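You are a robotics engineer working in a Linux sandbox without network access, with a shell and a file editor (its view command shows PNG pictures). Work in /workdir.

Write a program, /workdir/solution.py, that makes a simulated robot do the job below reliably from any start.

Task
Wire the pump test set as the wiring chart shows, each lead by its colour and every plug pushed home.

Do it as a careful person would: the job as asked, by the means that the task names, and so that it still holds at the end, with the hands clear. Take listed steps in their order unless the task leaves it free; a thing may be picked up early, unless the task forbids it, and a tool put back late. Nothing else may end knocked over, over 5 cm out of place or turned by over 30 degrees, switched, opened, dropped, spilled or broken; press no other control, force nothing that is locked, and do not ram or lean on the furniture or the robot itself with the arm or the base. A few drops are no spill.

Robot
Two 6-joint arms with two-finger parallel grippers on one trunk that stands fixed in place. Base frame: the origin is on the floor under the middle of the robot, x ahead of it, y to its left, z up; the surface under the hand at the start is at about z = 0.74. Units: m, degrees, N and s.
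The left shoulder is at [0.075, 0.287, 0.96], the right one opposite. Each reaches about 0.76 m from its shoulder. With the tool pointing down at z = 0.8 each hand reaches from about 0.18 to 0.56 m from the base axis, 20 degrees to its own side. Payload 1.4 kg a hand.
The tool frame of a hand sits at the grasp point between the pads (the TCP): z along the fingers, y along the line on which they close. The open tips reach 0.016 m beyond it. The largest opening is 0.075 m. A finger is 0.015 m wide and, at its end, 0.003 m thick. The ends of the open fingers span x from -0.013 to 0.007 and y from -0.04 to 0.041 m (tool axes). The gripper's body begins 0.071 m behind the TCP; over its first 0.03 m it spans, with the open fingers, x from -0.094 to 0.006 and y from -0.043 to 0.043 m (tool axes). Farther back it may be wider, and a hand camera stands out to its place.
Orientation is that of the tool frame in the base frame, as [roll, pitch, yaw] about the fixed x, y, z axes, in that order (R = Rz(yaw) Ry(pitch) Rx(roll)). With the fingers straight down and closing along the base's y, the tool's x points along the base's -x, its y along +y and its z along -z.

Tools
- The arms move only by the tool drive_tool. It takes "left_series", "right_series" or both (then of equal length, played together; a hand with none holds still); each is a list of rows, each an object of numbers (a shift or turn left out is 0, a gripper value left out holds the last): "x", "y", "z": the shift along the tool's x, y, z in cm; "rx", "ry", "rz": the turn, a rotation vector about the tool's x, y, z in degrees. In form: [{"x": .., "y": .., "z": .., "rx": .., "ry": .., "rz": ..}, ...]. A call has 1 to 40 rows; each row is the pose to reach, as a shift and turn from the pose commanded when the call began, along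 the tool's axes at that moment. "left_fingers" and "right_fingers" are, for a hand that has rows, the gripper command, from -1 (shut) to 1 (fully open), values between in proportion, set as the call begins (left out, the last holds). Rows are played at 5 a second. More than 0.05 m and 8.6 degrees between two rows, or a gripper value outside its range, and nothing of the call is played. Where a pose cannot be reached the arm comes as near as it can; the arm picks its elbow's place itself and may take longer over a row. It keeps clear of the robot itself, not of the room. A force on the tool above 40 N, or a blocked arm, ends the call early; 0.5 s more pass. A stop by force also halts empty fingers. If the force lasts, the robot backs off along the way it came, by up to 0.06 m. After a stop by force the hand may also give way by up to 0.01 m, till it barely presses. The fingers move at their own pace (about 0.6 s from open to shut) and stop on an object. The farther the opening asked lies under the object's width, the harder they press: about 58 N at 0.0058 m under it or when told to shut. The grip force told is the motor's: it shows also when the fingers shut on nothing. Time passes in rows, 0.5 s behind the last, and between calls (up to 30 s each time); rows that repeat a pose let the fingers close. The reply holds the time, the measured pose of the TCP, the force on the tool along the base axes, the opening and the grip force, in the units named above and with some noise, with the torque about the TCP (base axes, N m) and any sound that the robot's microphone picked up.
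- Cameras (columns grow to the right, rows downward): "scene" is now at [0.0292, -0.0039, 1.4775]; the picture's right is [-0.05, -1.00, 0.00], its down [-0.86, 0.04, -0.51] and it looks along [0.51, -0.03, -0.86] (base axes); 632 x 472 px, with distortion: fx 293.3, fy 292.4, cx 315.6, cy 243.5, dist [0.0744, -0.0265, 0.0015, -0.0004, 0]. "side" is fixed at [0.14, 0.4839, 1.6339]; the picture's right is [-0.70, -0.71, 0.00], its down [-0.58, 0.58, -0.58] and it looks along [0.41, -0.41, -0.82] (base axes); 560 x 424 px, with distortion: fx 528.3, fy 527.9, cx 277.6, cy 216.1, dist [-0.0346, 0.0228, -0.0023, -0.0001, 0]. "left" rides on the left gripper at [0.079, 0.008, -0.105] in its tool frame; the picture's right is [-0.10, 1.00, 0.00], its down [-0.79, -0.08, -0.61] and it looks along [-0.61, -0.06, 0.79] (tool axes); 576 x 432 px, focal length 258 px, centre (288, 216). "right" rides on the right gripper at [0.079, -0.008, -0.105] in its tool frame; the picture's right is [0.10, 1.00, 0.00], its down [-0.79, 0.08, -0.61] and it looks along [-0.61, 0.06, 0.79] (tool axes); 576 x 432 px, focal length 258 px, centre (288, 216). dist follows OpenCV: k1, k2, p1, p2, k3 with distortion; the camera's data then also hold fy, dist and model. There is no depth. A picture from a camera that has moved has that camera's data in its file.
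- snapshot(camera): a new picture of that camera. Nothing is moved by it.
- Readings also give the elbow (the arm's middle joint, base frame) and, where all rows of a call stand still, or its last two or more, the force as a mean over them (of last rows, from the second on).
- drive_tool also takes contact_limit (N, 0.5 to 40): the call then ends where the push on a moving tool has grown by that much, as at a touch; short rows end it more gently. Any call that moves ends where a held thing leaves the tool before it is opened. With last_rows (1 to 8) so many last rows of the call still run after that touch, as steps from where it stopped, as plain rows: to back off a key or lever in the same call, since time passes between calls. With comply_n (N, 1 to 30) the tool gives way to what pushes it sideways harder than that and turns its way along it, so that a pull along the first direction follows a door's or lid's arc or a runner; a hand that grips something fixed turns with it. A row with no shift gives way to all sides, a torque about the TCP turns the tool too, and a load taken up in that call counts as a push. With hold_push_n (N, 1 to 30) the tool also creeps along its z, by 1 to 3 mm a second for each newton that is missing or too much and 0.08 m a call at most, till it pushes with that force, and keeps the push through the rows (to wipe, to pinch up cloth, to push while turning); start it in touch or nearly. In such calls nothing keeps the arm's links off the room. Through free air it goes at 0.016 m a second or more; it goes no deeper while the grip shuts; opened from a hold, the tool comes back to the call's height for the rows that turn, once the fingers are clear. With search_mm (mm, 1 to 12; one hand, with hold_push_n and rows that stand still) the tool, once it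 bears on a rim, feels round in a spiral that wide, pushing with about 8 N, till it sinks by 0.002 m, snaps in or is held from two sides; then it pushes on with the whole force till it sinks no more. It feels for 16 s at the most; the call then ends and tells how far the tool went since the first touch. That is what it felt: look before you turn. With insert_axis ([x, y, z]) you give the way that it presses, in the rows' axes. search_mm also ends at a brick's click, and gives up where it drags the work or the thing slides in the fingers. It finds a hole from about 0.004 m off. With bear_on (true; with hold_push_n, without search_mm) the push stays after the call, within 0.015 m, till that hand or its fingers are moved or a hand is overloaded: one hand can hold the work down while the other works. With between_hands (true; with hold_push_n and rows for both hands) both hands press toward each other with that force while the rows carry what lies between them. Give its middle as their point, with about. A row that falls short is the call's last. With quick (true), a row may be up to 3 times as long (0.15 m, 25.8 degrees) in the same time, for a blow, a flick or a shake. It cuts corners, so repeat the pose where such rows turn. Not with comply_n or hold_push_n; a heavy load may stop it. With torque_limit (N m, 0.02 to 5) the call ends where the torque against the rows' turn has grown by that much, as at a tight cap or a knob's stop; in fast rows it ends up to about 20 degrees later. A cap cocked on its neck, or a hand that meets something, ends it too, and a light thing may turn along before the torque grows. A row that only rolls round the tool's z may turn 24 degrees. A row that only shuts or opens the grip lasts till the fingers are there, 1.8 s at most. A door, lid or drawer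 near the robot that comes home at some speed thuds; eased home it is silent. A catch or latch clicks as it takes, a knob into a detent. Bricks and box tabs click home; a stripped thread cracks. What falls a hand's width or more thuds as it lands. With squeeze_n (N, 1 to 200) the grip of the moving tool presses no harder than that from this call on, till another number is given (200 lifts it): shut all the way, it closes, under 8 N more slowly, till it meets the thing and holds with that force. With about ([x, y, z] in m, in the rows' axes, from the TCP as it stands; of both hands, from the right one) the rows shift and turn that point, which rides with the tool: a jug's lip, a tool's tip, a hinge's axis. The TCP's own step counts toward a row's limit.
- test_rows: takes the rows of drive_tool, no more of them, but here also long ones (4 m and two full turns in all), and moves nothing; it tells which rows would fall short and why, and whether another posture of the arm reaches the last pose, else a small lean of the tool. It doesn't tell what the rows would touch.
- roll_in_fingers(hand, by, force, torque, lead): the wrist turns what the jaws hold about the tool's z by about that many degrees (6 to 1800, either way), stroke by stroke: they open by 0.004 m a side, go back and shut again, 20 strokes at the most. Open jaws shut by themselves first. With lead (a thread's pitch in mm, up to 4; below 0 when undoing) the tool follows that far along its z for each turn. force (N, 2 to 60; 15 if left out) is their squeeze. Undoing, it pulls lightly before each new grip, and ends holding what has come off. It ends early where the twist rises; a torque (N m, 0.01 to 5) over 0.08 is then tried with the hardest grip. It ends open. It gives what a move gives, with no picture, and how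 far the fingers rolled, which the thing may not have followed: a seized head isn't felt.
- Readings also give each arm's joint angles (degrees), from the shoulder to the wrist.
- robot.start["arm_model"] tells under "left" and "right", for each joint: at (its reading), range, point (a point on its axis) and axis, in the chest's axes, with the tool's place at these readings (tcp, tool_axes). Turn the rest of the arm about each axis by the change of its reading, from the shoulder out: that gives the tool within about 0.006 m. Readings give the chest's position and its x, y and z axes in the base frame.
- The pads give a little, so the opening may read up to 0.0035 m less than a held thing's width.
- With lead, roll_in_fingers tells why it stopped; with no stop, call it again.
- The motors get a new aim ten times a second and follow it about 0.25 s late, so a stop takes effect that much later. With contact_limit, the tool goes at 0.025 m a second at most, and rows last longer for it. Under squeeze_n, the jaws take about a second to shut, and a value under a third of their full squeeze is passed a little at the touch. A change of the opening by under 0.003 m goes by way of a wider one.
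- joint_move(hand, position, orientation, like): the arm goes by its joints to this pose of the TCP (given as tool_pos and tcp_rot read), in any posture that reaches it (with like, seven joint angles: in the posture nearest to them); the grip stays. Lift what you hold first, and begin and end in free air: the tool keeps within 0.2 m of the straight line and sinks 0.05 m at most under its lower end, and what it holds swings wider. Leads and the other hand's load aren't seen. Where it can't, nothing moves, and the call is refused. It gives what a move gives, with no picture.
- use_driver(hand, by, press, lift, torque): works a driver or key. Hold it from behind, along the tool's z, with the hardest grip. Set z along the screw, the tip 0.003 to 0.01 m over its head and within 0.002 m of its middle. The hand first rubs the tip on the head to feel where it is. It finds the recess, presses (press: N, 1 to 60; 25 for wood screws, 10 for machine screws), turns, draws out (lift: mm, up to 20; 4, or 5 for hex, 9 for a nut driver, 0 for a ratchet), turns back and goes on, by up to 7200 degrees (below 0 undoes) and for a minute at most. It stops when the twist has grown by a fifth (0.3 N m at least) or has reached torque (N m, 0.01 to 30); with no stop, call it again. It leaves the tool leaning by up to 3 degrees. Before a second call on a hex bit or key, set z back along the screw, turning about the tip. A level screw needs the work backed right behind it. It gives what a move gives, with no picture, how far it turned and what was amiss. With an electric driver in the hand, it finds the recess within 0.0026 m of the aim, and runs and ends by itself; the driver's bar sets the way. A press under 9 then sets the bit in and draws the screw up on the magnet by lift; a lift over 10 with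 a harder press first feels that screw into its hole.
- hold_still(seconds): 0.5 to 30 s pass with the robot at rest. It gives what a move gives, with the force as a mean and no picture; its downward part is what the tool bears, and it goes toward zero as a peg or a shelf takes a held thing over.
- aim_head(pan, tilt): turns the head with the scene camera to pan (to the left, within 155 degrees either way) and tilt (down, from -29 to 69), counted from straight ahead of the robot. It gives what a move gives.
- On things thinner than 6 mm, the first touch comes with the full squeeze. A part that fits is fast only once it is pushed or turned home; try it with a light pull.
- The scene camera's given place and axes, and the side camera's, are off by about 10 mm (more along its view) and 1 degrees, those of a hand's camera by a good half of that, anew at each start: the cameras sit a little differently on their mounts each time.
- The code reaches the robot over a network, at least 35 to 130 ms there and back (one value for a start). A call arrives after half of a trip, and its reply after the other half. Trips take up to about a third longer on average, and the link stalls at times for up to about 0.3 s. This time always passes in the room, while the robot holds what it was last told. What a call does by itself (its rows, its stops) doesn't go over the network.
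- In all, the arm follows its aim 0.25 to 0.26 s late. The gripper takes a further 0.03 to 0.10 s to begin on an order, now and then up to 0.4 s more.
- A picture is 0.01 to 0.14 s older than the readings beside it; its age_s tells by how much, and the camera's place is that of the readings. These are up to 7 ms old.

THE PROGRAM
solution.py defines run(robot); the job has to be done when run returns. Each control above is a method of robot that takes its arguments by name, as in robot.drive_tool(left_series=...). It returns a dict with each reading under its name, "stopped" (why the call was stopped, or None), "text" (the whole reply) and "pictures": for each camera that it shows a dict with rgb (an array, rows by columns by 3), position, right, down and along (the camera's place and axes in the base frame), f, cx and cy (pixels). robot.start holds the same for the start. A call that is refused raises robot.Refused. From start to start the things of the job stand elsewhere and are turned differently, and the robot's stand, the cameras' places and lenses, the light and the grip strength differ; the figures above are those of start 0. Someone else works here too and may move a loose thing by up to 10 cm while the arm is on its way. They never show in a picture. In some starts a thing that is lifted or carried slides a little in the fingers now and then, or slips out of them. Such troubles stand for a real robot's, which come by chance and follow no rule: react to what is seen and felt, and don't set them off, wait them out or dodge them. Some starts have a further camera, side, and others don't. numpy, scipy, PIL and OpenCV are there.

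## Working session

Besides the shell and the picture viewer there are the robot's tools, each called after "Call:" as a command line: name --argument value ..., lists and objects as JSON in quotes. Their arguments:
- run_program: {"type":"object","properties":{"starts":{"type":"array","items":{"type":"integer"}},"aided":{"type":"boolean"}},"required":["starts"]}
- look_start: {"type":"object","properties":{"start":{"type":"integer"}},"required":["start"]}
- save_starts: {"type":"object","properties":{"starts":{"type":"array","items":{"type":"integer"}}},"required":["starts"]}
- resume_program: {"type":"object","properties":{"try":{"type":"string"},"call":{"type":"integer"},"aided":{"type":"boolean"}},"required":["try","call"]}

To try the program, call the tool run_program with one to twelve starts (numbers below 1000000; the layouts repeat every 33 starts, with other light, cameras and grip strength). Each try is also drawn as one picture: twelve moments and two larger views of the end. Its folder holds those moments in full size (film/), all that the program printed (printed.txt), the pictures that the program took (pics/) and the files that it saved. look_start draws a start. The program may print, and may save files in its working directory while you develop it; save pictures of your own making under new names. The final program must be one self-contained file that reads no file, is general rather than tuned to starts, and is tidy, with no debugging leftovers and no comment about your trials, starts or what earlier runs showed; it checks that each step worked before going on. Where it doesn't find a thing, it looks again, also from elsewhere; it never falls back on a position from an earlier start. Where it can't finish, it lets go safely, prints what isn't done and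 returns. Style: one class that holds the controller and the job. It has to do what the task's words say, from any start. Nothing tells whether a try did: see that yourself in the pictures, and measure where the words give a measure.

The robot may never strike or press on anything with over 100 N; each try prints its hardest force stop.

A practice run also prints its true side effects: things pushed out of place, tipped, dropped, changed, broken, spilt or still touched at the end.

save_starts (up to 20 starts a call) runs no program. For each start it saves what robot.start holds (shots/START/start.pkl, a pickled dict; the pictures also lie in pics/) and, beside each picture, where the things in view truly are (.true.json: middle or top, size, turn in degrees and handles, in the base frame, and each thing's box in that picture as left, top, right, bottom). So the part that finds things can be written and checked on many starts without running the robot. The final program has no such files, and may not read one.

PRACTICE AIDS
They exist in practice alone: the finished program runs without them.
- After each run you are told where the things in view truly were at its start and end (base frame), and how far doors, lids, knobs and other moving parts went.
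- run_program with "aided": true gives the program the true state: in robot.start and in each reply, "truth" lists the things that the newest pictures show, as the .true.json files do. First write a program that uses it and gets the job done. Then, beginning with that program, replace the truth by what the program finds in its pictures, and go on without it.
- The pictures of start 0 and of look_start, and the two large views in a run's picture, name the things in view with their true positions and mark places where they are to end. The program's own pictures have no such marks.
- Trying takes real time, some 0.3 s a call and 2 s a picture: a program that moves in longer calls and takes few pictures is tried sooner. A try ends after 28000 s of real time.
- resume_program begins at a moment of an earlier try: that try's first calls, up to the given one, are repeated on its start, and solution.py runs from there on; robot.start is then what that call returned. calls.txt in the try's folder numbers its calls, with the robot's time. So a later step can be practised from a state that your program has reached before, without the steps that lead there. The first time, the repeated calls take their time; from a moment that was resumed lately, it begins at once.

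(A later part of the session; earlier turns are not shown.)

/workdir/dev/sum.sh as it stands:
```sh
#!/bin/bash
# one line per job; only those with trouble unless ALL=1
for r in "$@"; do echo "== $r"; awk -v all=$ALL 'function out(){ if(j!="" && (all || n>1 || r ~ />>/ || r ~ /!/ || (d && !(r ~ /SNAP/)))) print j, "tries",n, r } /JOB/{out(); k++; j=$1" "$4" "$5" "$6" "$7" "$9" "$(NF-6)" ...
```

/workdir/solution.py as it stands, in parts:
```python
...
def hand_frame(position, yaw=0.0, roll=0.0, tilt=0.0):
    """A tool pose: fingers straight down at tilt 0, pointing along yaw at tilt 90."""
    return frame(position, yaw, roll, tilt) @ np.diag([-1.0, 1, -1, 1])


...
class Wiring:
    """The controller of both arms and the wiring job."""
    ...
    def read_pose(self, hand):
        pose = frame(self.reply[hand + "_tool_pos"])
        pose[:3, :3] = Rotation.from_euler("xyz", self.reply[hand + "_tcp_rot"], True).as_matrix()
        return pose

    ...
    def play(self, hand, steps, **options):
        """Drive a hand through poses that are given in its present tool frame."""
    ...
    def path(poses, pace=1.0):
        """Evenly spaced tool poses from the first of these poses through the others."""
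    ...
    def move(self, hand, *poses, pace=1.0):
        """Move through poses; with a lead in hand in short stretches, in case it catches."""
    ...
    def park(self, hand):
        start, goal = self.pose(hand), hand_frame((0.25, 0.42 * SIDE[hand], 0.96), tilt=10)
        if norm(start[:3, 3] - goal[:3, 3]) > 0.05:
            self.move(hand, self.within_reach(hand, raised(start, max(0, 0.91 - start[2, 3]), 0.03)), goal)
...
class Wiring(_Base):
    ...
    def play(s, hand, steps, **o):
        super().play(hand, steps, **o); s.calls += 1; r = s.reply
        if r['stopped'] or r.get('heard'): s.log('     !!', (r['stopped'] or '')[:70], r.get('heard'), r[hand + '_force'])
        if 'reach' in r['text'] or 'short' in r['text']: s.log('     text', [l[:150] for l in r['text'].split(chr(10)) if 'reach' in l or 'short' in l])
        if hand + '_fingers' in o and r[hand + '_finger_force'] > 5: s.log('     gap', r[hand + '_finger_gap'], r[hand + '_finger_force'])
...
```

Call:
run_program --starts '[16,17,18,19,20,21,22,23,24,25,26,27]' --aided true

```text
start 16: the program ran to its end; ended at 2904 s after 1548 calls; force stops 0; side effects: ts red lead a on the floor; ts red lead b on the floor; picture: runs/031_start16/film.png
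truly, at the start (base frame, m): blue patch lead middle [0.311, -0.093, 0.743]; blue plug middle [0.296, 0.134, 0.746], turned 4.0 degrees; blue plug middle [0.326, -0.321, 0.746], turned 4.0 degrees; red patch lead middle [0.322, 0.073, 0.743]; red plug middle [0.315, 0.301, 0.746], turned 2.0 degrees; red plug middle [0.329, -0.155, 0.746], turned 2.0 degrees; yellow patch lead middle [0.433, -0.081, 0.743]; yellow plug middle [0.491, 0.139, 0.746], turned -14.0 degrees; yellow plug middle [0.377, -0.302, 0.746], turned -14.0 degrees; black patch lead middle [0.433, 0.105, 0.743]; black plug middle [0.462, 0.331, 0.746], turned -7.0 degrees; black plug middle [0.403, -0.121, 0.746], turned -8.0 degrees; brown patch lead middle [0.443, -0.04, 0.744]; brown plug middle [0.441, 0.187, 0.747], turned 1.0 degrees; brown plug middle [0.441, -0.268, 0.746], turned -5.0 degrees
truly, at the end (base frame, m): blue patch lead middle [0.383, -0.136, 0.766]; blue plug middle [0.498, -0.04, 0.785], turned -88.0 degrees; blue plug middle [0.498, -0.218, 0.785], turned 91.0 degrees; red patch lead middle [0.384, 0.43, 0.004]; red plug middle [0.28, 0.555, 0.006], turned -92.0 degrees; red plug middle [0.283, 0.275, 0.006], turned -77.0 degrees; yellow patch lead middle [0.384, -0.176, 0.764]; yellow plug middle [0.498, -0.08, 0.785], turned -90.0 degrees; yellow plug middle [0.498, -0.26, 0.785], turned 90.0 degrees; black patch lead middle [0.385, 0.149, 0.764]; black plug middle [0.498, 0.249, 0.785], turned -91.0 degrees; black plug middle [0.498, 0.06, 0.785], turned 90.0 degrees; brown patch lead middle [0.408, -0.153, 0.772]; brown plug middle [0.498, 0.0, 0.785], turned -90.0 degrees; brown plug middle [0.498, -0.302, 0.785], turned -90.0 degrees; torn diaphragm middle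 [0.34, 0.59, 0.749], turned -20.0 degrees
Not done: the red plug is not home in ARRAY +.
Not done: the red plug is not home in CONTROLLER P+.
calls 1547 done 8 cpu 1040

start 17: the program ran to its end; ended at 1608 s after 951 calls; force stops 0; side effects: none; picture: runs/031_start17/film.png
truly, at the start (base frame, m): blue patch lead middle [0.278, -0.142, 0.743]; blue plug middle [0.272, 0.086, 0.746], turned 2.0 degrees; blue plug middle [0.285, -0.369, 0.746], turned 2.0 degrees; red patch lead middle [0.299, 0.073, 0.743]; red plug middle [0.309, 0.301, 0.746], turned -3.0 degrees; red plug middle [0.288, -0.154, 0.746], turned -3.0 degrees; yellow patch lead middle [0.336, -0.109, 0.743]; yellow plug middle [0.331, 0.119, 0.746], turned 1.0 degrees; yellow plug middle [0.341, -0.337, 0.746], turned 1.0 degrees; black patch lead middle [0.35, -0.028, 0.743]; black plug middle [0.346, 0.2, 0.746], turned 1.0 degrees; black plug middle [0.354, -0.256, 0.746], turned 1.0 degrees; brown patch lead middle [0.403, -0.143, 0.743]; brown plug middle [0.397, 0.085, 0.746], turned 2.0 degrees; brown plug middle [0.41, -0.371, 0.746], turned 2.0 degrees
truly, at the end (base frame, m): blue patch lead middle [0.234, -0.061, 0.035]; blue plug middle [0.099, -0.126, 0.053], turned -30.0 degrees; blue plug middle [0.192, -0.128, 0.06], turned 159.0 degrees; red patch lead middle [0.335, 0.139, 0.765]; red plug middle [0.448, 0.241, 0.785], turned -91.0 degrees; red plug middle [0.448, 0.05, 0.785], turned 92.0 degrees; yellow patch lead middle [0.334, -0.225, 0.764]; yellow plug middle [0.448, -0.13, 0.785], turned -90.0 degrees; yellow plug middle [0.448, -0.31, 0.785], turned 89.0 degrees; black patch lead middle [0.335, 0.099, 0.763]; black plug middle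 [0.448, 0.199, 0.785], turned -88.0 degrees; black plug middle [0.448, 0.01, 0.785], turned 91.0 degrees; brown patch lead middle [0.359, -0.203, 0.77]; brown plug middle [0.448, -0.05, 0.785], turned -90.0 degrees; brown plug middle [0.448, -0.352, 0.785], turned 90.0 degrees; torn diaphragm middle [0.29, 0.54, 0.749], turned -20.0 degrees
Not done: the blue plug is not home in CONTROLLER V.
Not done: the blue plug is not home in MOTOR V.
calls 950 done 8 cpu 692

start 18: the program ran to its end; ended at 1551 s after 798 calls; force stops 1, the hardest at 40 N; side effects: none; picture: runs/031_start18/film.png
truly, at the start (base frame, m): blue patch lead middle [0.286, -0.111, 0.743]; blue plug middle [0.238, 0.104, 0.747], turned 26.0 degrees; blue plug middle [0.291, -0.337, 0.746], turned 3.0 degrees; red patch lead middle [0.277, 0.004, 0.744]; red plug middle [0.26, 0.23, 0.746], turned 5.0 degrees; red plug middle [0.33, -0.213, 0.747], turned 23.0 degrees; yellow patch lead middle [0.391, -0.056, 0.743]; yellow plug middle [0.445, 0.166, 0.747], turned -13.0 degrees; yellow plug middle [0.339, -0.278, 0.746], turned -13.0 degrees; black patch lead middle [0.394, 0.109, 0.743]; black plug middle [0.436, 0.333, 0.746], turned -11.0 degrees; black plug middle [0.351, -0.115, 0.746], turned -11.0 degrees; brown patch lead middle [0.43, 0.02, 0.743]; brown plug middle [0.433, 0.248, 0.746], turned -1.0 degrees; brown plug middle [0.428, -0.208, 0.746], turned -1.0 degrees
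truly, at the end (base frame, m): blue patch lead middle [0.334, -0.135, 0.763]; blue plug middle [0.448, -0.04, 0.785], turned -89.0 degrees; blue plug middle [0.448, -0.218, 0.785], turned 91.0 degrees; red patch lead middle [0.336, 0.19, 0.764]; red plug middle [0.448, 0.291, 0.785], turned -90.0 degrees; red plug middle [0.448, 0.1, 0.785], turned 90.0 degrees; yellow patch lead middle [0.333, -0.174, 0.768]; yellow plug middle [0.448, -0.08, 0.785], turned 90.0 degrees; yellow plug middle [0.448, -0.26, 0.785], turned 90.0 degrees; black patch lead middle [0.339, 0.16, 0.767]; black plug middle [0.448, 0.249, 0.785], turned 90.0 degrees; black plug middle [0.448, 0.06, 0.785], turned 90.0 degrees; brown patch lead middle [0.357, -0.153, 0.774]; brown plug middle [0.448, 0.0, 0.785], turned -90.0 degrees; brown plug middle [0.448, -0.302, 0.785], turned 88.0 degrees; torn diaphragm middle [0.275, 0.585, 0.749], turned -21.0 degrees
All five leads are plugged in as the chart shows.
calls 797 done 10 cpu 601

start 19: the program ran to its end; ended at 4804 s after 2536 calls; force stops 2, the hardest at 40 N; side effects: none; picture: runs/031_start19/film.png
truly, at the start (base frame, m): blue patch lead middle [0.302, -0.011, 0.743]; blue plug middle [0.309, 0.217, 0.746], turned -2.0 degrees; blue plug middle [0.295, -0.239, 0.746], turned -2.0 degrees; red patch lead middle [0.349, 0.027, 0.743]; red plug middle [0.361, 0.254, 0.746], turned -3.0 degrees; red plug middle [0.337, -0.201, 0.746], turned -3.0 degrees; yellow patch lead middle [0.36, -0.136, 0.743]; yellow plug middle [0.384, 0.09, 0.746], turned -6.0 degrees; yellow plug middle [0.336, -0.363, 0.746], turned -6.0 degrees; black patch lead middle [0.461, 0.109, 0.743]; black plug middle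 [0.448, 0.337, 0.746], turned 4.0 degrees; black plug middle [0.477, -0.118, 0.747], turned 6.0 degrees; brown patch lead middle [0.472, -0.06, 0.743]; brown plug middle [0.447, 0.165, 0.747], turned 11.0 degrees; brown plug middle [0.483, -0.288, 0.746], turned 3.0 degrees
truly, at the end (base frame, m): blue patch lead middle [0.383, -0.169, 0.771]; blue plug middle [0.497, -0.09, 0.785], turned -90.0 degrees; blue plug middle [0.498, -0.268, 0.785], turned -90.0 degrees; red patch lead middle [0.375, 0.136, 0.757]; red plug middle [0.498, 0.241, 0.785], turned -91.0 degrees; red plug middle [0.472, 0.002, 0.746], turned 67.0 degrees; yellow patch lead middle [0.348, -0.161, 0.737]; yellow plug middle [0.551, -0.213, 0.747], turned 107.0 degrees; yellow plug middle [0.242, -0.103, 0.636], turned -126.0 degrees; black patch lead middle [0.385, 0.099, 0.764]; black plug middle [0.498, 0.199, 0.785], turned -91.0 degrees; black plug middle [0.498, 0.01, 0.785], turned 90.0 degrees; brown patch lead middle [0.413, -0.201, 0.765]; brown plug middle [0.498, -0.05, 0.785], turned -89.0 degrees; brown plug middle [0.498, -0.352, 0.785], turned 90.0 degrees; torn diaphragm middle [0.34, 0.54, 0.749], turned -20.0 degrees
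Not done: the red plug is not home in CONTROLLER P+.
Not done: the yellow plug is not home in CONTROLLER W.
Not done: the yellow plug is not home in MOTOR W.
calls 2535 done 7 cpu 2063

start 20: the program ran to its end; ended at 1349 s after 753 calls; force stops 0; side effects: none; picture: runs/031_start20/film.png
truly, at the start (base frame, m): blue patch lead middle [0.3, -0.061, 0.743]; blue plug middle [0.297, 0.167, 0.746], turned 1.0 degrees; blue plug middle [0.303, -0.289, 0.746], turned 1.0 degrees; red patch lead middle [0.327, 0.074, 0.743]; red plug middle [0.313, 0.302, 0.746], turned 3.0 degrees; red plug middle [0.34, -0.153, 0.746], turned 3.0 degrees; yellow patch lead middle [0.378, -0.016, 0.743]; yellow plug middle [0.375, 0.212, 0.746], turned 1.0 degrees; yellow plug middle [0.381, -0.244, 0.746], turned 1.0 degrees; black patch lead middle [0.435, 0.048, 0.745]; black plug middle [0.424, 0.275, 0.746], turned 177.0 degrees; black plug middle [0.49, -0.173, 0.747], turned 17.0 degrees; brown patch lead middle [0.443, 0.002, 0.743]; brown plug middle [0.459, 0.229, 0.746], turned -4.0 degrees; brown plug middle [0.427, -0.226, 0.746], turned -4.0 degrees; torn diaphragm middle [0.34, 0.59, 0.749], turned -20.0 degrees
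truly, at the end (base frame, m): blue patch lead middle [0.383, -0.134, 0.765]; blue plug middle [0.498, -0.04, 0.785], turned -89.0 degrees; blue plug middle [0.498, -0.218, 0.785], turned 90.0 degrees; red patch lead middle [0.385, 0.19, 0.765]; red plug middle [0.498, 0.291, 0.785], turned -91.0 degrees; red plug middle [0.498, 0.1, 0.785], turned 91.0 degrees; yellow patch lead middle [0.384, -0.176, 0.764]; yellow plug middle [0.498, -0.08, 0.785], turned -89.0 degrees; yellow plug middle [0.498, -0.26, 0.785], turned 89.0 degrees; black patch lead middle [0.385, 0.151, 0.765]; black plug middle [0.498, 0.249, 0.785], turned 89.0 degrees; black plug middle [0.498, 0.06, 0.785], turned 90.0 degrees; brown patch lead middle [0.409, -0.152, 0.77]; brown plug middle [0.498, 0.0, 0.785], turned -89.0 degrees; brown plug middle [0.498, -0.302, 0.785], turned 89.0 degrees; torn diaphragm middle [0.34, 0.59, 0.749], turned -20.0 degrees
All five leads are plugged in as the chart shows.
calls 752 done 10 cpu 484

start 21: the program ran to its end; ended at 1374 s after 742 calls; force stops 0; side effects: none; picture: runs/031_start21/film.png
truly, at the start (base frame, m): blue patch lead middle [0.316, -0.052, 0.744]; blue plug middle [0.312, 0.176, 0.747], turned -2.0 degrees; blue plug middle [0.321, -0.28, 0.746], turned 1.0 degrees; red patch lead middle [0.318, 0.072, 0.744]; red plug middle [0.317, 0.3, 0.746], turned 1.0 degrees; red plug middle [0.322, -0.155, 0.747], turned 0.0 degrees; yellow patch lead middle [0.392, -0.044, 0.743]; yellow plug middle [0.38, 0.184, 0.746], turned 3.0 degrees; yellow plug middle [0.405, -0.271, 0.746], turned 5.0 degrees; black patch lead middle [0.419, 0.034, 0.743]; black plug middle [0.424, 0.262, 0.746], turned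 -3.0 degrees; black plug middle [0.426, -0.194, 0.746], turned 3.0 degrees; brown patch lead middle [0.452, -0.092, 0.743]; brown plug middle [0.439, 0.136, 0.746], turned 3.0 degrees; brown plug middle [0.466, -0.319, 0.746], turned 3.0 degrees; torn diaphragm middle [0.34, 0.59, 0.749], turned -20.0 degrees
truly, at the end (base frame, m): blue patch lead middle [0.384, -0.135, 0.764]; blue plug middle [0.498, -0.04, 0.785], turned -90.0 degrees; blue plug middle [0.498, -0.218, 0.785], turned 91.0 degrees; red patch lead middle [0.386, 0.191, 0.764]; red plug middle [0.498, 0.291, 0.785], turned -92.0 degrees; red plug middle [0.498, 0.1, 0.785], turned 91.0 degrees; yellow patch lead middle [0.383, -0.175, 0.766]; yellow plug middle [0.498, -0.08, 0.785], turned -90.0 degrees; yellow plug middle [0.498, -0.26, 0.785], turned 90.0 degrees; black patch lead middle [0.414, 0.154, 0.782]; black plug middle [0.498, 0.249, 0.785], turned -90.0 degrees; black plug middle [0.498, 0.06, 0.785], turned 91.0 degrees; brown patch lead middle [0.409, -0.153, 0.769]; brown plug middle [0.498, 0.0, 0.785], turned -88.0 degrees; brown plug middle [0.498, -0.302, 0.785], turned 89.0 degrees; torn diaphragm middle [0.34, 0.59, 0.749], turned -20.0 degrees
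All five leads are plugged in as the chart shows.
calls 741 done 10 cpu 526

start 22: the program ran to its end; ended at 1375 s after 822 calls; force stops 0; side effects: none; picture: runs/031_start22/film.png
truly, at the start (base frame, m): blue patch lead middle [0.253, 0.009, 0.743]; blue plug middle [0.258, 0.237, 0.746], turned -1.0 degrees; blue plug middle [0.249, -0.219, 0.746], turned -1.0 degrees; red patch lead middle [0.276, 0.107, 0.743]; red plug middle [0.272, 0.335, 0.746], turned 1.0 degrees; red plug middle [0.279, -0.121, 0.746], turned 1.0 degrees; yellow patch lead middle [0.341, -0.086, 0.743]; yellow plug middle [0.322, 0.141, 0.746], turned 5.0 degrees; yellow plug middle [0.361, -0.313, 0.746], turned 5.0 degrees; black patch lead middle [0.409, 0.116, 0.743]; black plug middle [0.386, 0.343, 0.746], turned 6.0 degrees; black plug middle [0.432, -0.111, 0.746], turned 6.0 degrees; brown patch lead middle [0.394, -0.029, 0.743]; brown plug middle [0.386, 0.199, 0.746], turned 2.0 degrees; brown plug middle [0.401, -0.257, 0.746], turned 2.0 degrees; wiring chart middle [0.68, -0.012, 0.873], turned -87.0 degrees
truly, at the end (base frame, m): blue patch lead middle [0.352, -0.157, 0.765]; blue plug middle [0.448, -0.04, 0.785], turned 90.0 degrees; blue plug middle [0.448, -0.218, 0.785], turned 90.0 degrees; red patch lead middle [0.335, 0.19, 0.765]; red plug middle [0.448, 0.291, 0.785], turned -91.0 degrees; red plug middle [0.448, 0.1, 0.785], turned 92.0 degrees; yellow patch lead middle [0.333, -0.173, 0.766]; yellow plug middle [0.448, -0.08, 0.785], turned -89.0 degrees; yellow plug middle [0.448, -0.26, 0.785], turned 90.0 degrees; black patch lead middle [0.335, 0.148, 0.764]; black plug middle [0.448, 0.249, 0.785], turned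 -90.0 degrees; black plug middle [0.448, 0.06, 0.785], turned 91.0 degrees; brown patch lead middle [0.358, -0.153, 0.765]; brown plug middle [0.448, 0.0, 0.785], turned -88.0 degrees; brown plug middle [0.448, -0.302, 0.785], turned 91.0 degrees; torn diaphragm middle [0.29, 0.59, 0.749], turned -20.0 degrees
All five leads are plugged in as the chart shows.
calls 821 done 10 cpu 491

start 23: the program ran to its end; ended at 1165 s after 613 calls; force stops 1, the hardest at 40 N; side effects: none; picture: runs/031_start23/film.png
truly, at the start (base frame, m): blue patch lead middle [0.307, -0.188, 0.743]; blue plug middle [0.303, 0.04, 0.746], turned 1.0 degrees; blue plug middle [0.31, -0.416, 0.746], turned 1.0 degrees; red patch lead middle [0.317, 0.001, 0.743]; red plug middle [0.305, 0.228, 0.746], turned 3.0 degrees; red plug middle [0.329, -0.227, 0.746], turned 3.0 degrees; yellow patch lead middle [0.357, -0.105, 0.743]; yellow plug middle [0.361, 0.123, 0.746], turned -1.0 degrees; yellow plug middle [0.353, -0.333, 0.746], turned -1.0 degrees; black patch lead middle [0.423, 0.015, 0.743]; black plug middle [0.443, 0.242, 0.746], turned -5.0 degrees; black plug middle [0.402, -0.212, 0.746], turned -5.0 degrees; brown patch lead middle [0.459, -0.188, 0.743]; brown plug middle [0.463, 0.04, 0.746], turned -1.0 degrees; brown plug middle [0.454, -0.416, 0.746], turned -1.0 degrees
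truly, at the end (base frame, m): blue patch lead middle [0.383, -0.234, 0.766]; blue plug middle [0.498, -0.14, 0.785], turned -90.0 degrees; blue plug middle [0.498, -0.318, 0.785], turned 89.0 degrees; red patch lead middle [0.385, 0.089, 0.764]; red plug middle [0.498, 0.191, 0.785], turned -87.0 degrees; red plug middle [0.498, 0.0, 0.785], turned 92.0 degrees; yellow patch lead middle [0.384, -0.276, 0.764]; yellow plug middle [0.498, -0.18, 0.785], turned -90.0 degrees; yellow plug middle [0.498, -0.36, 0.785], turned 89.0 degrees; black patch lead middle [0.385, 0.049, 0.764]; black plug middle [0.498, 0.149, 0.785], turned -90.0 degrees; black plug middle [0.498, -0.04, 0.785], turned 90.0 degrees; brown patch lead middle [0.409, -0.253, 0.77]; brown plug middle [0.498, -0.1, 0.785], turned -90.0 degrees; brown plug middle [0.498, -0.402, 0.785], turned 89.0 degrees; torn diaphragm middle [0.34, 0.49, 0.749], turned -20.0 degrees
All five leads are plugged in as the chart shows.
calls 612 done 10 cpu 400

start 24: the program ran to its end; ended at 1454 s after 800 calls; force stops 0; side effects: none; picture: runs/031_start24/film.png
truly, at the start (base frame, m): blue patch lead middle [0.309, -0.127, 0.743]; blue plug middle [0.299, 0.101, 0.746], turned 2.0 degrees; blue plug middle [0.319, -0.355, 0.746], turned 2.0 degrees; red patch lead middle [0.326, -0.014, 0.743]; red plug middle [0.32, 0.214, 0.746], turned 1.0 degrees; red plug middle [0.332, -0.242, 0.746], turned 1.0 degrees; yellow patch lead middle [0.366, -0.154, 0.743]; yellow plug middle [0.369, 0.074, 0.746], turned -1.0 degrees; yellow plug middle [0.362, -0.382, 0.746], turned -1.0 degrees; black patch lead middle [0.425, -0.031, 0.743]; black plug middle [0.382, 0.193, 0.746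], turned 11.0 degrees; black plug middle [0.468, -0.255, 0.746], turned 11.0 degrees; brown patch lead middle [0.44, -0.135, 0.744]; brown plug middle [0.436, 0.092, 0.746], turned 1.0 degrees; brown plug middle [0.446, -0.362, 0.746], turned 1.0 degrees; torn diaphragm middle [0.34, 0.49, 0.749], turned -20.0 degrees
truly, at the end (base frame, m): blue patch lead middle [0.383, -0.234, 0.766]; blue plug middle [0.498, -0.14, 0.785], turned -90.0 degrees; blue plug middle [0.498, -0.318, 0.785], turned 89.0 degrees; red patch lead middle [0.385, 0.089, 0.764]; red plug middle [0.498, 0.191, 0.785], turned -87.0 degrees; red plug middle [0.498, 0.0, 0.785], turned 92.0 degrees; yellow patch lead middle [0.384, -0.277, 0.764]; yellow plug middle [0.498, -0.18, 0.785], turned -90.0 degrees; yellow plug middle [0.498, -0.36, 0.785], turned 89.0 degrees; black patch lead middle [0.385, 0.049, 0.764]; black plug middle [0.498, 0.149, 0.785], turned -90.0 degrees; black plug middle [0.498, -0.04, 0.785], turned 90.0 degrees; brown patch lead middle [0.409, -0.253, 0.771]; brown plug middle [0.498, -0.1, 0.785], turned -89.0 degrees; brown plug middle [0.498, -0.402, 0.785], turned 89.0 degrees; torn diaphragm middle [0.34, 0.49, 0.749], turned -20.0 degrees
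All five leads are plugged in as the chart shows.
calls 799 done 10 cpu 559

start 25: the program ran to its end; ended at 1246 s after 707 calls; force stops 0; side effects: none; picture: runs/031_start25/film.png
truly, at the start (base frame, m): blue patch lead middle [0.238, -0.068, 0.743]; blue plug middle [0.239, 0.16, 0.746], turned 0.0 degrees; blue plug middle [0.236, -0.295, 0.746], turned 0.0 degrees; red patch lead middle [0.314, 0.128, 0.743]; red plug middle [0.341, 0.355, 0.746], turned -7.0 degrees; red plug middle [0.288, -0.098, 0.746], turned -7.0 degrees; yellow patch lead middle [0.411, -0.121, 0.744]; yellow plug middle [0.389, 0.102, 0.747], turned 11.0 degrees; yellow plug middle [0.404, -0.348, 0.746], turned -3.0 degrees; black patch lead middle [0.364, 0.05, 0.743]; black plug middle [0.373, 0.278, 0.746], turned -2.0 degrees; black plug middle [0.355, -0.178, 0.746], turned -2.0 degrees; brown patch lead middle [0.417, 0.05, 0.743]; brown plug middle [0.43, 0.278, 0.746], turned -3.0 degrees; brown plug middle [0.397, -0.177, 0.746], turned -6.0 degrees
truly, at the end (base frame, m): blue patch lead middle [0.333, -0.135, 0.768]; blue plug middle [0.448, -0.04, 0.785], turned -90.0 degrees; blue plug middle [0.448, -0.218, 0.785], turned 89.0 degrees; red patch lead middle [0.335, 0.19, 0.766]; red plug middle [0.448, 0.291, 0.785], turned -91.0 degrees; red plug middle [0.448, 0.1, 0.785], turned 89.0 degrees; yellow patch lead middle [0.333, -0.177, 0.765]; yellow plug middle [0.448, -0.08, 0.785], turned -90.0 degrees; yellow plug middle [0.448, -0.26, 0.785], turned 90.0 degrees; black patch lead middle [0.335, 0.149, 0.764]; black plug middle [0.448, 0.249, 0.785], turned -90.0 degrees; black plug middle [0.448, 0.06, 0.785], turned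 91.0 degrees; brown patch lead middle [0.36, -0.148, 0.774]; brown plug middle [0.448, 0.0, 0.785], turned -90.0 degrees; brown plug middle [0.447, -0.302, 0.785], turned 91.0 degrees; torn diaphragm middle [0.29, 0.59, 0.749], turned -20.0 degrees
All five leads are plugged in as the chart shows.
calls 706 done 10 cpu 423

start 26: the program ran to its end; ended at 2060 s after 1055 calls; force stops 0; side effects: none; picture: runs/031_start26/film.png
truly, at the start (base frame, m): blue patch lead middle [0.305, -0.017, 0.743]; blue plug middle [0.303, 0.211, 0.746], turned 0.0 degrees; blue plug middle [0.307, -0.245, 0.746], turned 0.0 degrees; red patch lead middle [0.327, -0.096, 0.743]; red plug middle [0.322, 0.132, 0.746], turned 1.0 degrees; red plug middle [0.332, -0.324, 0.746], turned 1.0 degrees; yellow patch lead middle [0.417, -0.059, 0.743]; yellow plug middle [0.462, 0.164, 0.746], turned -11.0 degrees; yellow plug middle [0.372, -0.283, 0.746], turned -11.0 degrees; black patch lead middle [0.418, -0.147, 0.744]; black plug middle [0.417, 0.08, 0.747], turned 3.0 degrees; black plug middle [0.408, -0.373, 0.746], turned -1.0 degrees; brown patch lead middle [0.459, -0.154, 0.743]; brown plug middle [0.458, 0.074, 0.746], turned 0.0 degrees; brown plug middle [0.46, -0.382, 0.746], turned 0.0 degrees
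truly, at the end (base frame, m): blue patch lead middle [0.383, -0.236, 0.768]; blue plug middle [0.498, -0.14, 0.785], turned -91.0 degrees; blue plug middle [0.498, -0.318, 0.785], turned 90.0 degrees; red patch lead middle [0.385, 0.089, 0.765]; red plug middle [0.498, 0.191, 0.785], turned -87.0 degrees; red plug middle [0.498, 0.0, 0.785], turned 90.0 degrees; yellow patch lead middle [0.384, -0.275, 0.764]; yellow plug middle [0.498, -0.18, 0.785], turned -89.0 degrees; yellow plug middle [0.498, -0.36, 0.785], turned 91.0 degrees; black patch lead middle [0.385, 0.049, 0.764]; black plug middle [0.498, 0.149, 0.785], turned -90.0 degrees; black plug middle [0.498, -0.04, 0.785], turned 91.0 degrees; brown patch lead middle [0.409, -0.252, 0.769]; brown plug middle [0.498, -0.1, 0.785], turned -89.0 degrees; brown plug middle [0.498, -0.402, 0.785], turned 92.0 degrees; torn diaphragm middle [0.34, 0.49, 0.749], turned -20.0 degrees
All five leads are plugged in as the chart shows.
calls 1054 done 10 cpu 811

start 27: the program ran to its end; ended at 1403 s after 756 calls; force stops 0; side effects: none; picture: runs/031_start27/film.png
truly, at the start (base frame, m): blue patch lead middle [0.321, -0.142, 0.743]; blue plug middle [0.318, 0.086, 0.746], turned 1.0 degrees; blue plug middle [0.324, -0.37, 0.746], turned 1.0 degrees; red patch lead middle [0.338, 0.1, 0.745]; red plug middle [0.35, 0.328, 0.746], turned -4.0 degrees; red plug middle [0.334, -0.127, 0.746], turned -176.0 degrees; yellow patch lead middle [0.346, 0.017, 0.743]; yellow plug middle [0.305, 0.241, 0.746], turned 9.0 degrees; yellow plug middle [0.371, -0.209, 0.746], turned 6.0 degrees; black patch lead middle [0.463, 0.129, 0.743]; black plug middle [0.456, 0.357, 0.746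], turned 2.0 degrees; black plug middle [0.47, -0.099, 0.746], turned 2.0 degrees; brown patch lead middle [0.412, -0.017, 0.743]; brown plug middle [0.37, 0.207, 0.746], turned 10.0 degrees; brown plug middle [0.453, -0.241, 0.746], turned 10.0 degrees
truly, at the end (base frame, m): blue patch lead middle [0.383, -0.134, 0.765]; blue plug middle [0.498, -0.04, 0.785], turned -89.0 degrees; blue plug middle [0.498, -0.218, 0.785], turned 91.0 degrees; red patch lead middle [0.384, 0.191, 0.767]; red plug middle [0.498, 0.291, 0.785], turned -90.0 degrees; red plug middle [0.498, 0.1, 0.785], turned -90.0 degrees; yellow patch lead middle [0.384, -0.176, 0.764]; yellow plug middle [0.498, -0.08, 0.785], turned -89.0 degrees; yellow plug middle [0.498, -0.26, 0.785], turned 90.0 degrees; black patch lead middle [0.385, 0.149, 0.764]; black plug middle [0.498, 0.249, 0.785], turned -90.0 degrees; black plug middle [0.498, 0.06, 0.785], turned 90.0 degrees; brown patch lead middle [0.409, -0.153, 0.77]; brown plug middle [0.498, 0.0, 0.785], turned -89.0 degrees; brown plug middle [0.498, -0.302, 0.785], turned 89.0 degrees; torn diaphragm middle [0.34, 0.59, 0.749], turned -20.0 degrees
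All five leads are plugged in as the chart shows.
calls 755 done 10 cpu 479
```

```bash
cd /workdir; for r in runs/031_*; do echo $r $(stat -c %y $r/log.txt | cut -c12-19) $(grep -c DROP $r/log.txt); done | tr '\n' ';'; echo; for s in 16 17 18 19; do echo == $s; grep -E "JOB|DROP|HAUL|RESEAT|>>|depth pull|laid|pop" runs/031_start$s/log.txt | sed -n '/DROP/,$p' | grep -v "not as planned" | sed 's/turn=0 //; s/tilt=37 //; s/lean=0 //; s/roll=0 //; s/ p-\?0.0//g' | cut -c1-150 | head -48; done
```

```text
runs/031_start16 06:01:06 1;runs/031_start17 05:40:55 1;runs/031_start18 05:35:10 1;runs/031_start19 06:55:15 1;runs/031_start20 05:25:57 0;runs/031_start21 05:28:24 0;runs/031_start22 05:28:36 0;runs/031_start23 05:17:46 0;runs/031_start24 05:32:11 0;runs/031_start25 05:19:48 0;runs/031_start26 05:49:28 0;runs/031_start27 05:28:23 0;
== 16
597 t1184 DROP red
634 t1247 JOB ('red', 'last') [522.9 469.1 747.3 y-93.7] ARRA * left direct turn=15 lean=8 cost=13
668 t1321 JOB ('red', 'last') [523.0 467.8 747.4 y-91.5] ARRA * left direct turn=15 lean=8 cost=10
703 t1396 JOB ('red', 'last') [524.8 469.4 744.6 y-92.0] ARRA * left direct turn=15 lean=8 cost=11
738 t1470 JOB ('red', 'last') [427.6 460.3 746.1 y176.8] ARRA * left lay turn=180 tilt=10 cost=32
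773 t1538 JOB ('red', 'last') [425.2 461.0 747.2 y177.3] ARRA * left lay turn=180 tilt=10 cost=32
808 t1606 JOB ('red', 'last') [423.5 582.1 747.1 y-171.5] ARRA * left lay turn=180 tilt=10 cost=32
842 t1672 JOB ('red', 'last') [524.4 469.8 746.8 y-91.8] ARRA * left direct turn=15 lean=8 cost=11
876 t1742 JOB ('red', 'last') [423.3 583.2 746.7 y-171.6] ARRA * left lay turn=180 tilt=10 cost=32
896 t1773   >> Setback: the fingers did not close on the red plug alone.
924 t1825 JOB ('red', 'last') [527.4 458.3 747.1 y-90.6] ARRA * left direct turn=15 lean=8 cost=8
959 t1894 JOB ('red', 'last') [425.1 574.0 746.0 y-169.9] ARRA * left lay turn=180 cost=44
994 t1968 JOB ('blue', 0) [304.2 17.7 744.4 y93.1] CONT V right direct cost=0
1034 t2025 JOB ('blue', 'last') [358.8 -385.1 742.7 y-77.4] MOTO V right direct cost=0
1144 t2230 HAUL red CONTROLLER
1155 t2247      depth pull 13.4 [-1.6] [3.5, -0.7, 0.0] [(0.498, 0.1, 0.785, 90)]
1156 t2248      depth pull 9.9 [-2.9] [9.7, -1.0, 0.8] [(0.497, 0.1, 0.785, 91)]
1157 t2249      !!  pop [-0.3, 1.2, 0.3]
1157 t2249      depth pull -62.7 [-38.8] [-0.3, 1.2, 0.3] [(0.422, 0.11, 0.755, 76)]
1166 t2258   >> Setback: the left hand was held back.
1179 t2272   laid [343.0 528.9 746.3 y90.0] wish [343.0 528.9 0.0 y90.0]
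1206 t2317 JOB ('red', 1) [519.7 555.4 748.1 y100.9] ARRA * left direct cost=0
1268 t2382   >> Setback: the fingers did not come down beside the red plug.
1296 t2433 JOB ('red', 1) [512.0 583.2 761.1 y91.5] ARRA * left direct turn=-15 cost=11
1547 t2904   >> Not done: the red plug is not home in ARRAY +.
1547 t2904   >> Not done: the red plug is not home in CONTROLLER P+.
== 17
562 t996 DROP blue
678 t1180 HAUL blue CONTROLLER
691 t1200      depth pull 12.8 [-0.1] [9.3, -6.8, 0.1] [(0.448, -0.091, 0.785, 90)]
692 t1201      depth pull 10.6 [-1.6] [7.9, -1.4, 0.0] [(0.448, -0.091, 0.785, 91)]
693 t1202      !!  pop [-0.9, -0.3, 1.3]
693 t1202      depth pull -57.4 [-21.7] [-0.9, -0.3, 1.3] [(0.374, -0.094, 0.771, 80)]
701 t1210   >> Setback: the left hand was held back.
701 t1210   >> Setback: there is no place to lay the plug down.
712 t1251   >> Setback: the left hand did not get down to the bench.
950 t1608   >> Not done: the blue plug is not home in CONTROLLER V.
950 t1608   >> Not done: the blue plug is not home in MOTOR V.
== 18
655 t1335 DROP black
665 t1345   >> Setback: the left hand was held back.
675 t1356   laid [394.3 157.7 746.3 y-23.6] wish [370.8 127.7 747.7 y-23.6]
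681 t1363 JOB ('black', 'last') [378.7 178.5 750.6 y23.5] CONT P- left direct cost=0
707 t1406 JOB ('brown', 0) [323.6 23.2 745.2 y95.7] CONT U right direct cost=0
746 t1467 JOB ('brown', 'last') [335.8 -339.4 742.5 y-70.1] MOTO U right direct cost=0
797 t1551   >> All five leads are plugged in as the chart shows.
== 19
710 t1358 DROP yellow
750 t1417 JOB ('red', 0) [334.4 -18.3 744.6 y-95.8] CONT P+ left direct cost=0
854 t1600 JOB ('blue', 0) [305.4 -50.6 745.0 y113.4] CONT V right direct cost=0
892 t1665 JOB ('blue', 'last') [339.4 -437.2 742.1 y-71.8] MOTO V right direct cost=0
930 t1717 JOB ('red', 1) [346.3 385.2 740.8 y65.2] ARRA * left direct cost=0
995 t1833 JOB ('yellow', 'last') [458.9 -142.6 742.9 y8.1] MOTO W right direct turn=15 cost=5
1029 t1895 JOB ('yellow', 'last') [458.3 -140.9 745.0 y3.6] MOTO W right direct turn=15 cost=7
1087 t2006 JOB ('yellow', 'last') [316.1 -171.7 745.8 y-153.4] MOTO W right lay turn=180 tilt=10 cost=32
1151 t2140 HAUL red ARRAY
1155 t2149   >> Setback: the ARRAY panel was not recognised.
1155 t2149 HAUL yellow CONTROLLER
1163 t2162      depth pull 10.7 [0.4] [2.9, 1.4, -0.2] [(0.498, -0.13, 0.785, 91)]
1164 t2163      depth pull 8.2 [-0.5] [7.1, 0.3, -0.3] [(0.498, -0.13, 0.784, 91)]
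1165 t2164      !!  pop [-8.8, 11.5, 0.4]
1165 t2164      depth pull -66.2 [-30.8] [-8.8, 11.5, 0.4] [(0.418, -0.136, 0.76, 80)]
1173 t2173   >> Setback: the left hand was held back.
1173 t2173   >> Setback: there is no place to lay the plug down.
1184 t2214   >> Setback: the left hand did not get down to the bench.
1210 t2270 JOB ('yellow', 0) [323.2 -123.9 746.6 y176.6] CONT W right lay turn=180 tilt=10 cost=32
1244 t2314   laid [294.3 -118.7 746.3 y112.5] wish [323.4 -118.7 749.7 y172.1]
1275 t2367 JOB ('yellow', 0) [341.5 -139.4 746.8 y49.4] CONT W right direct cost=0
1316 t2432 RESEAT yellow CONTROLLER 0.005025189025589553
1358 t2513 JOB ('yellow', 'last') [313.3 -131.3 743.6 y179.8] MOTO W right lay turn=180 tilt=10 cost=32
1379 t2544   >> Setback: the fingers did not close on the yellow plug alone.
1384 t2547 JOB ('yellow', 'last') [309.0 -136.0 745.5 y-171.7] MOTO W left lay turn=180 tilt=10 cost=35
1408 t2587   >> Setback: the fingers did not close on the yellow plug alone.
1437 t2640 JOB ('yellow', 'last') [308.2 -126.1 745.3 y179.4] MOTO W left lay turn=15 tilt=10 cost=41
1478 t2691   >> Setback: the fingers did not come down beside the yellow plug.
1507 t2747 JOB ('yellow', 'last') [330.9 -130.0 731.4 y177.2] MOTO W right lay turn=180 cost=44
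1542 t2814 JOB ('yellow', 'last') [315.4 -129.1 745.2 y-175.0] MOTO W right lay turn=180 cost=44
1576 t2882 JOB ('yellow', 'last') [352.4 -120.7 746.5 y-175.9] MOTO W right lay turn=180 cost=44
1602 t2915   >> Setback: the fingers did not close on the yellow plug alone.
1630 t2961 JOB ('yellow', 'last') [390.7 -113.2 746.0 y170.9] MOTO W left lay turn=180 cost=50
1665 t3030 JOB ('yellow', 'last') [432.8 -122.8 742.6 y1.2] MOTO W right direct cost=0
1675 t3050   >> Setback: the right hand met something (stopped in row 2 (right hand): the force on the tool passed its limit at 40 N (the readings are
1703 t3098 JOB ('yellow', 'last') [331.2 -125.7 744.1 y-177.6] MOTO W left lay turn=180 cost=51
1738 t3164 JOB ('yellow', 'last') [439.6 -124.7 743.4 y-1.7] MOTO W right direct turn=-15 cost=11
1772 t3224 JOB ('yellow', 'last') [447.8 -159.7 721.5 y-3.4] MOTO W right direct turn=-15 cost=11
1806 t3287 JOB ('yellow', 'last') [434.1 -122.8 741.2 y0.2] MOTO W right direct turn=-15 cost=11
1888 t3462 JOB ('yellow', 'last') [408.0 -90.3 746.6 y164.3] MOTO W left lay turn=180 cost=50
1930 t3552 HAUL red ARRAY
1934 t3561   >> Setback: the ARRAY panel was not recognised.
1934 t3561 HAUL yellow CONTROLLER
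1947 t3578      depth pull 14.1 [0.7] [10.9, -9.6, 0.2] [(0.498, -0.13, 0.785, 91)]
1948 t3579      depth pull 11.0 [-0.8] [7.9, -0.6, -0.5] [(0.498, -0.13, 0.784, 92)]
1949 t3581      !!  pop [3.6, -7.7, 1.4]
1949 t3581      depth pull -62.4 [-20.9] [3.6, -7.7, 1.4] [(0.418, -0.145, 0.769, 81)]
1956 t3588   >> Setback: the left hand was held back.
```

```bash
cd /workdir; awk '$1>=1157 && $1<=1182' runs/031_start16/log.txt | cut -c1-250; awk '$1>=693 && $1<=712' runs/031_start17/log.txt | cut -c1-250; ls runs/031_start17/film; sed -n '1157,1170p' runs/031_start16/calls.txt | tr '\n' ' '; dev/sum.sh 031_start{18,20,21,22,23,24,25,26,27} | grep -v "leads are plugged" | cut -c1-200
```

```text
1157 t2249      !!  pop [-0.3, 1.2, 0.3]
1157 t2249      depth pull -62.7 [-38.8] [-0.3, 1.2, 0.3] [(0.422, 0.11, 0.755, 76)]
1166 t2258   >> Setback: the left hand was held back.
1179 t2272   laid [343.0 528.9 746.3 y90.0 p0.0] wish [343.0 528.9 0.0 y90.0 p0.0]
1181 t2274      !!  thud [-2.5, -0.2, -2.6]
1181 t2274   done 8
1182 t2276      !!  thud [-0.5, -0.5, -1.1]
693 t1202      !!  pop [-0.9, -0.3, 1.3]
693 t1202      depth pull -57.4 [-21.7] [-0.9, -0.3, 1.3] [(0.374, -0.094, 0.771, 80)]
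701 t1210   >> Setback: the left hand was held back.
701 t1210   >> Setback: there is no place to lay the plug down.
712 t1251   >> Setback: the left hand did not get down to the bench.
00_0s.png
01_81s.png
02_161s.png
03_230s.png
04_345s.png
05_541s.png
06_740s.png
07_872s.png
08_977s.png
09_1146s.png
10_1411s.png
11_1608s.png
1157 2249.4 s drive_tool 1158 2250.4 s drive_tool 1159 2251.4 s drive_tool 1160 2252.3 s drive_tool 1161 2253.3 s drive_tool 1162 2254.2 s drive_tool 1163 2255.2 s drive_tool 1164 2256.1 s drive_tool 1165 2257.1 s drive_tool 1166 2258.4 s drive_tool 1167 2260.0 s drive_tool 1168 2260.9 s drive_tool 1169 2261.9 s drive_tool 1170 2262.9 s drive_tool == 031_start18
581 ('black', 1) [351.8 694.0 y175.3 left lay turn=180 tilt=10  tries 0  >>left hand met something (stopped in
639 ('black', 'last') [369.4 129.2 y-24.4 left direct  tries 0  >>left hand was held back. 
21 jobs
== 031_start20
372 ('brown', 0) [417.8 36.9 y93.5 right direct  tries 2  SNAP
428 ('brown', 'last') [417.9 -343.3 y-71.0 right direct  tries 0  >>brown plug did not go into
652 ('blue', 0) [293.7 32.2 y98.6 right direct  tries 3  SNAP
18 jobs
== 031_start21
320 ('blue', 0) [362.3 31.7 y87.1 right direct  tries 2  SNAP
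443 ('black', 'last') [391.1 419.5 y70.9 left direct  tries 0  !SLIP !SLIP >>left hand met something (stopped in
18 jobs
== 031_start22
281 ('brown', 0) [364.3 14.7 y86.1 right direct  tries 2  SNAP
464 ('blue', 1) [299.6 -608.4 y-118.3 right direct  tries 0  >>blue plug is not as planned >>right hand met something (stopped in
583 ('blue', 'last') [464.5 -414.7 y-81.7 right lay turn=15 tilt=10 lean=22 tries 0  >>fingers did not come down beside
626 ('blue', 'last') [485.8 -402.4 y-68.0 right lay turn=15 tilt=10 lean=22 tries 0  >>fingers did not come down beside
668 ('blue', 'last') [499.4 -393.6 y-52.2 right lay tilt=10 lean=22 tries 0  >>blue plug is not as planned
674 ('blue', 'last') [502.6 -397.7 y-49.1 right lay tilt=10 lean=15 tries 0  >>blue plug is not as planned
681 ('blue', 'last') [501.3 -397.2 y-46.4 right lay tilt=10 lean=22 tries 0  >>fingers did not come down beside
716 ('blue', 'last') [506.1 -380.5 y-36.7 right lay tilt=10 lean=22 tries 0  >>fingers did not come down beside
23 jobs
== 031_start23
15 jobs
== 031_start24
353 ('brown', 'last') [442.1 -448.9 y-70.9 right direct  tries 1  >>brown plug did not go into
448 ('black', 0) [441.1 -71.2 y-86.6 left direct  tries 2  SNAP
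543 ('yellow', 0) [383.2 -72.6 y92.7 right direct  tries 2  SNAP
618 ('red', 0) [346.0 -55.6 y-96.0 left direct  tries 3  SNAP
18 jobs
== 031_start25
215 ('brown', 0) [407.7 13.5 y82.8 right direct  tries 3  SNAP
270 ('brown', 'last') [365.2 -363.7 y-70.3 right direct  tries 0  >>fingers did not come down beside
438 ('yellow', 0) [357.4 -234.2 y90.3 right direct  tries 0  >>right hand was held back. 
17 jobs
== 031_start26
528 ('yellow', 'last') [404.0 -527.1 y-67.7 right direct  tries 3  SNAP
733 ('black', 0) [424.3 -72.2 y-85.3 left direct  tries 2  SNAP
787 ('black', 'last') [385.4 307.1 y72.0 left direct  tries 2  SNAP
832 ('brown', 0) [444.3 -81.8 y90.5 right direct turn=15 lean=-8 tries 0  >>fingers did not come down beside
865 ('red', 0) [326.1 -110.6 y-97.3 left direct  tries 2  SNAP
945 ('brown', 0) [435.0 -69.9 y92.0 right direct lean=-8 tries 4  SNAP
22 jobs
== 031_start27
484 ('brown', 'last') [388.3 -353.2 y-69.8 right direct  tries 2  >>brown plug did not go into
573 ('red', 0) [319.6 36.1 y-96.6 left direct  tries 3  SNAP
664 ('blue', 0) [312.3 -3.1 y86.6 right direct  tries 2  SNAP
17 jobs
```

```bash
cd /workdir; cat > dev/x3.py <<'E'
np.set_printoptions(precision=4, suppress=True, linewidth=200)
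def run(robot):
    w=Wiring(robot); hand='left'; w.park('right')
    w.move(hand,hand_frame((.36,.1,.85),tilt=37))
    x,y,divide,side=.34,.1,.03,1
    way = [hand_frame((x, y, z), tilt=tilt) for z, tilt in ((1, 50), (1.25, 80))]
    way += [hand_frame((x, divide + side * out, z), side * yaw, tilt=tilt)
                for out, z, yaw, tilt in ((0.1, 1.25, 0, 80), (0.33, 1.12, 20, 65), (0.42, 0.95, 50, 45))]
    rows=[w.read_pose(hand)]; rows+=w.path(rows+way)
    for i in range(0,len(rows)-1,2):
        s,*part=rows[i:i+3]; w.play(hand,[inv(s)@r for r in part])
        print(i,part[-1][:3,3],((w.read_pose(hand)-part[-1])[:3,3]*1000).round(),w.reply['left_force'],w.reply['stopped'],w.reply['left_joint angles'])
E
cat src/p*.py dev/x3.py > solution.py
```

```text
(no output)
```

Call:
run_program --starts '[16]' --aided true

```text
start 16: the program ran to its end; ended at 22 s after 19 calls; force stops 0; side effects: none; picture: runs/032_start16/film.png
truly, at the start (base frame, m): blue patch lead middle [0.311, -0.093, 0.743]; blue plug middle [0.296, 0.134, 0.746], turned 4.0 degrees; blue plug middle [0.326, -0.321, 0.746], turned 4.0 degrees; red patch lead middle [0.322, 0.073, 0.743]; red plug middle [0.315, 0.301, 0.746], turned 2.0 degrees; red plug middle [0.329, -0.155, 0.746], turned 2.0 degrees; yellow patch lead middle [0.433, -0.081, 0.743]; yellow plug middle [0.491, 0.139, 0.746], turned -14.0 degrees; yellow plug middle [0.377, -0.302, 0.746], turned -14.0 degrees; black patch lead middle [0.433, 0.105, 0.743]; black plug middle [0.462, 0.331, 0.746], turned -7.0 degrees; black plug middle [0.403, -0.121, 0.746], turned -8.0 degrees; brown patch lead middle [0.443, -0.04, 0.744]; brown plug middle [0.441, 0.187, 0.747], turned 1.0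 degrees; brown plug middle [0.441, -0.268, 0.746], turned -5.0 degrees
truly, at the end (base frame, m): blue patch lead middle [0.311, -0.093, 0.743]; blue plug middle [0.296, 0.134, 0.746], turned 4.0 degrees; blue plug middle [0.326, -0.321, 0.746], turned 4.0 degrees; red patch lead middle [0.322, 0.073, 0.743]; red plug middle [0.315, 0.301, 0.746], turned 2.0 degrees; red plug middle [0.329, -0.155, 0.746], turned 2.0 degrees; yellow patch lead middle [0.433, -0.081, 0.743]; yellow plug middle [0.491, 0.139, 0.746], turned -14.0 degrees; yellow plug middle [0.377, -0.302, 0.746], turned -14.0 degrees; black patch lead middle [0.433, 0.105, 0.743]; black plug middle [0.462, 0.331, 0.746], turned -7.0 degrees; black plug middle [0.403, -0.121, 0.746], turned -8.0 degrees; brown patch lead middle [0.443, -0.04, 0.744]; brown plug middle [0.441, 0.187, 0.747], turned 1.0 degrees; brown plug middle [0.441, -0.268, 0.746], turned -5.0 degrees; torn diaphragm middle [0.34, 0.59, 0.749], turned -20.0 degrees
0 [0.3541 0.0998 0.9005] [-2.  2. -3.] [-0.9, 2.0, -2.7] None [42.5, 1.5, 0.0, 128.0, 17.9, 116.4, 34.4]
2 [0.3471 0.0999 0.9502] [-1.  1. -2.] [3.7, -3.4, 0.5] None [45.1, -5.1, 0.0, 123.9, 26.0, 120.3, 35.0]
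4 [0.34 0.1  1.  ] [-3. -1. -4.] [0.6, -3.3, 0.8] None [48.6, -10.1, 0.0, 119.5, 32.9, 125.6, 36.0]
6 [0.34   0.1    1.0556] [-2. -1. -3.] [-2.8, 3.6, -4.1] None [51.1, -13.3, 0.0, 112.7, 37.8, 130.9, 34.3]
8 [0.34   0.1    1.1111] [-0. -1. -3.] [-0.2, 0.5, -4.7] None [53.2, -15.0, 0.0, 105.8, 40.1, 135.9, 31.3]
10 [0.34   0.1    1.1667] [-2. -3. -1.] [0.3, 2.4, -2.5] None [56.0, -15.2, 0.0, 97.6, 41.6, 141.3, 27.3]
12 [0.34   0.1    1.2222] [-3. -2. -1.] [-0.4, 3.6, -5.1] None [58.2, -15.2, 0.0, 90.5, 39.9, 145.8, 20.7]
14 [0.34  0.115 1.25 ] [-2. -4.  0.] [0.7, -1.8, 3.1] None [57.3, -17.3, 0.0, 89.0, 36.4, 146.1, 14.7]
16 [0.34   0.1556 1.2356] [-2. -3.  2.] [0.3, -2.0, 4.2] None [51.3, -23.3, 0.0, 94.6, 37.6, 142.2, 14.7]
18 [0.34   0.2067 1.2067] [-2. -2.  0.] [-0.5, 0.1, -4.4] None [41.3, -29.9, 0.0, 102.5, 39.2, 136.1, 15.4]
20 [0.34   0.2578 1.1778] [-2. -2.  1.] [1.1, -2.9, 3.4] None [28.2, -35.0, 0.0, 108.9, 39.3, 127.4, 14.1]
22 [0.34   0.3089 1.1489] [-1. -1.  0.] [-0.4, -2.2, 0.8] None [11.7, -38.3, 0.0, 115.2, 37.2, 115.4, 10.2]
24 [0.34 0.36 1.12] [-2. -0.  3.] [-1.6, -1.4, -3.7] None [-4.7, -38.6, 0.0, 119.5, 34.7, 104.3, 6.2]
26 [0.34   0.3857 1.0714] [-2. -2.  5.] [0.4, -2.1, 2.2] None [-8.5, -35.5, 0.0, 125.0, 32.4, 107.4, 10.1]
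28 [0.34   0.4114 1.0229] [-3. -3.  4.] [2.5, 0.3, 3.7] None [-12.5, -30.6, 0.0, 130.1, 29.0, 109.8, 14.5]
30 [0.34   0.4371 0.9743] [-5. -3.  0.] [-4.9, 0.8, -4.2] None [-17.4, -22.8, 0.0, 133.9, 24.3, 110.8, 19.2]
32 [0.34 0.45 0.95] [-6. -2.  3.] [0.7, -1.7, 2.7] None [-20.3, -18.2, 0.0, 134.5, 22.4, 110.8, 21.4]
```

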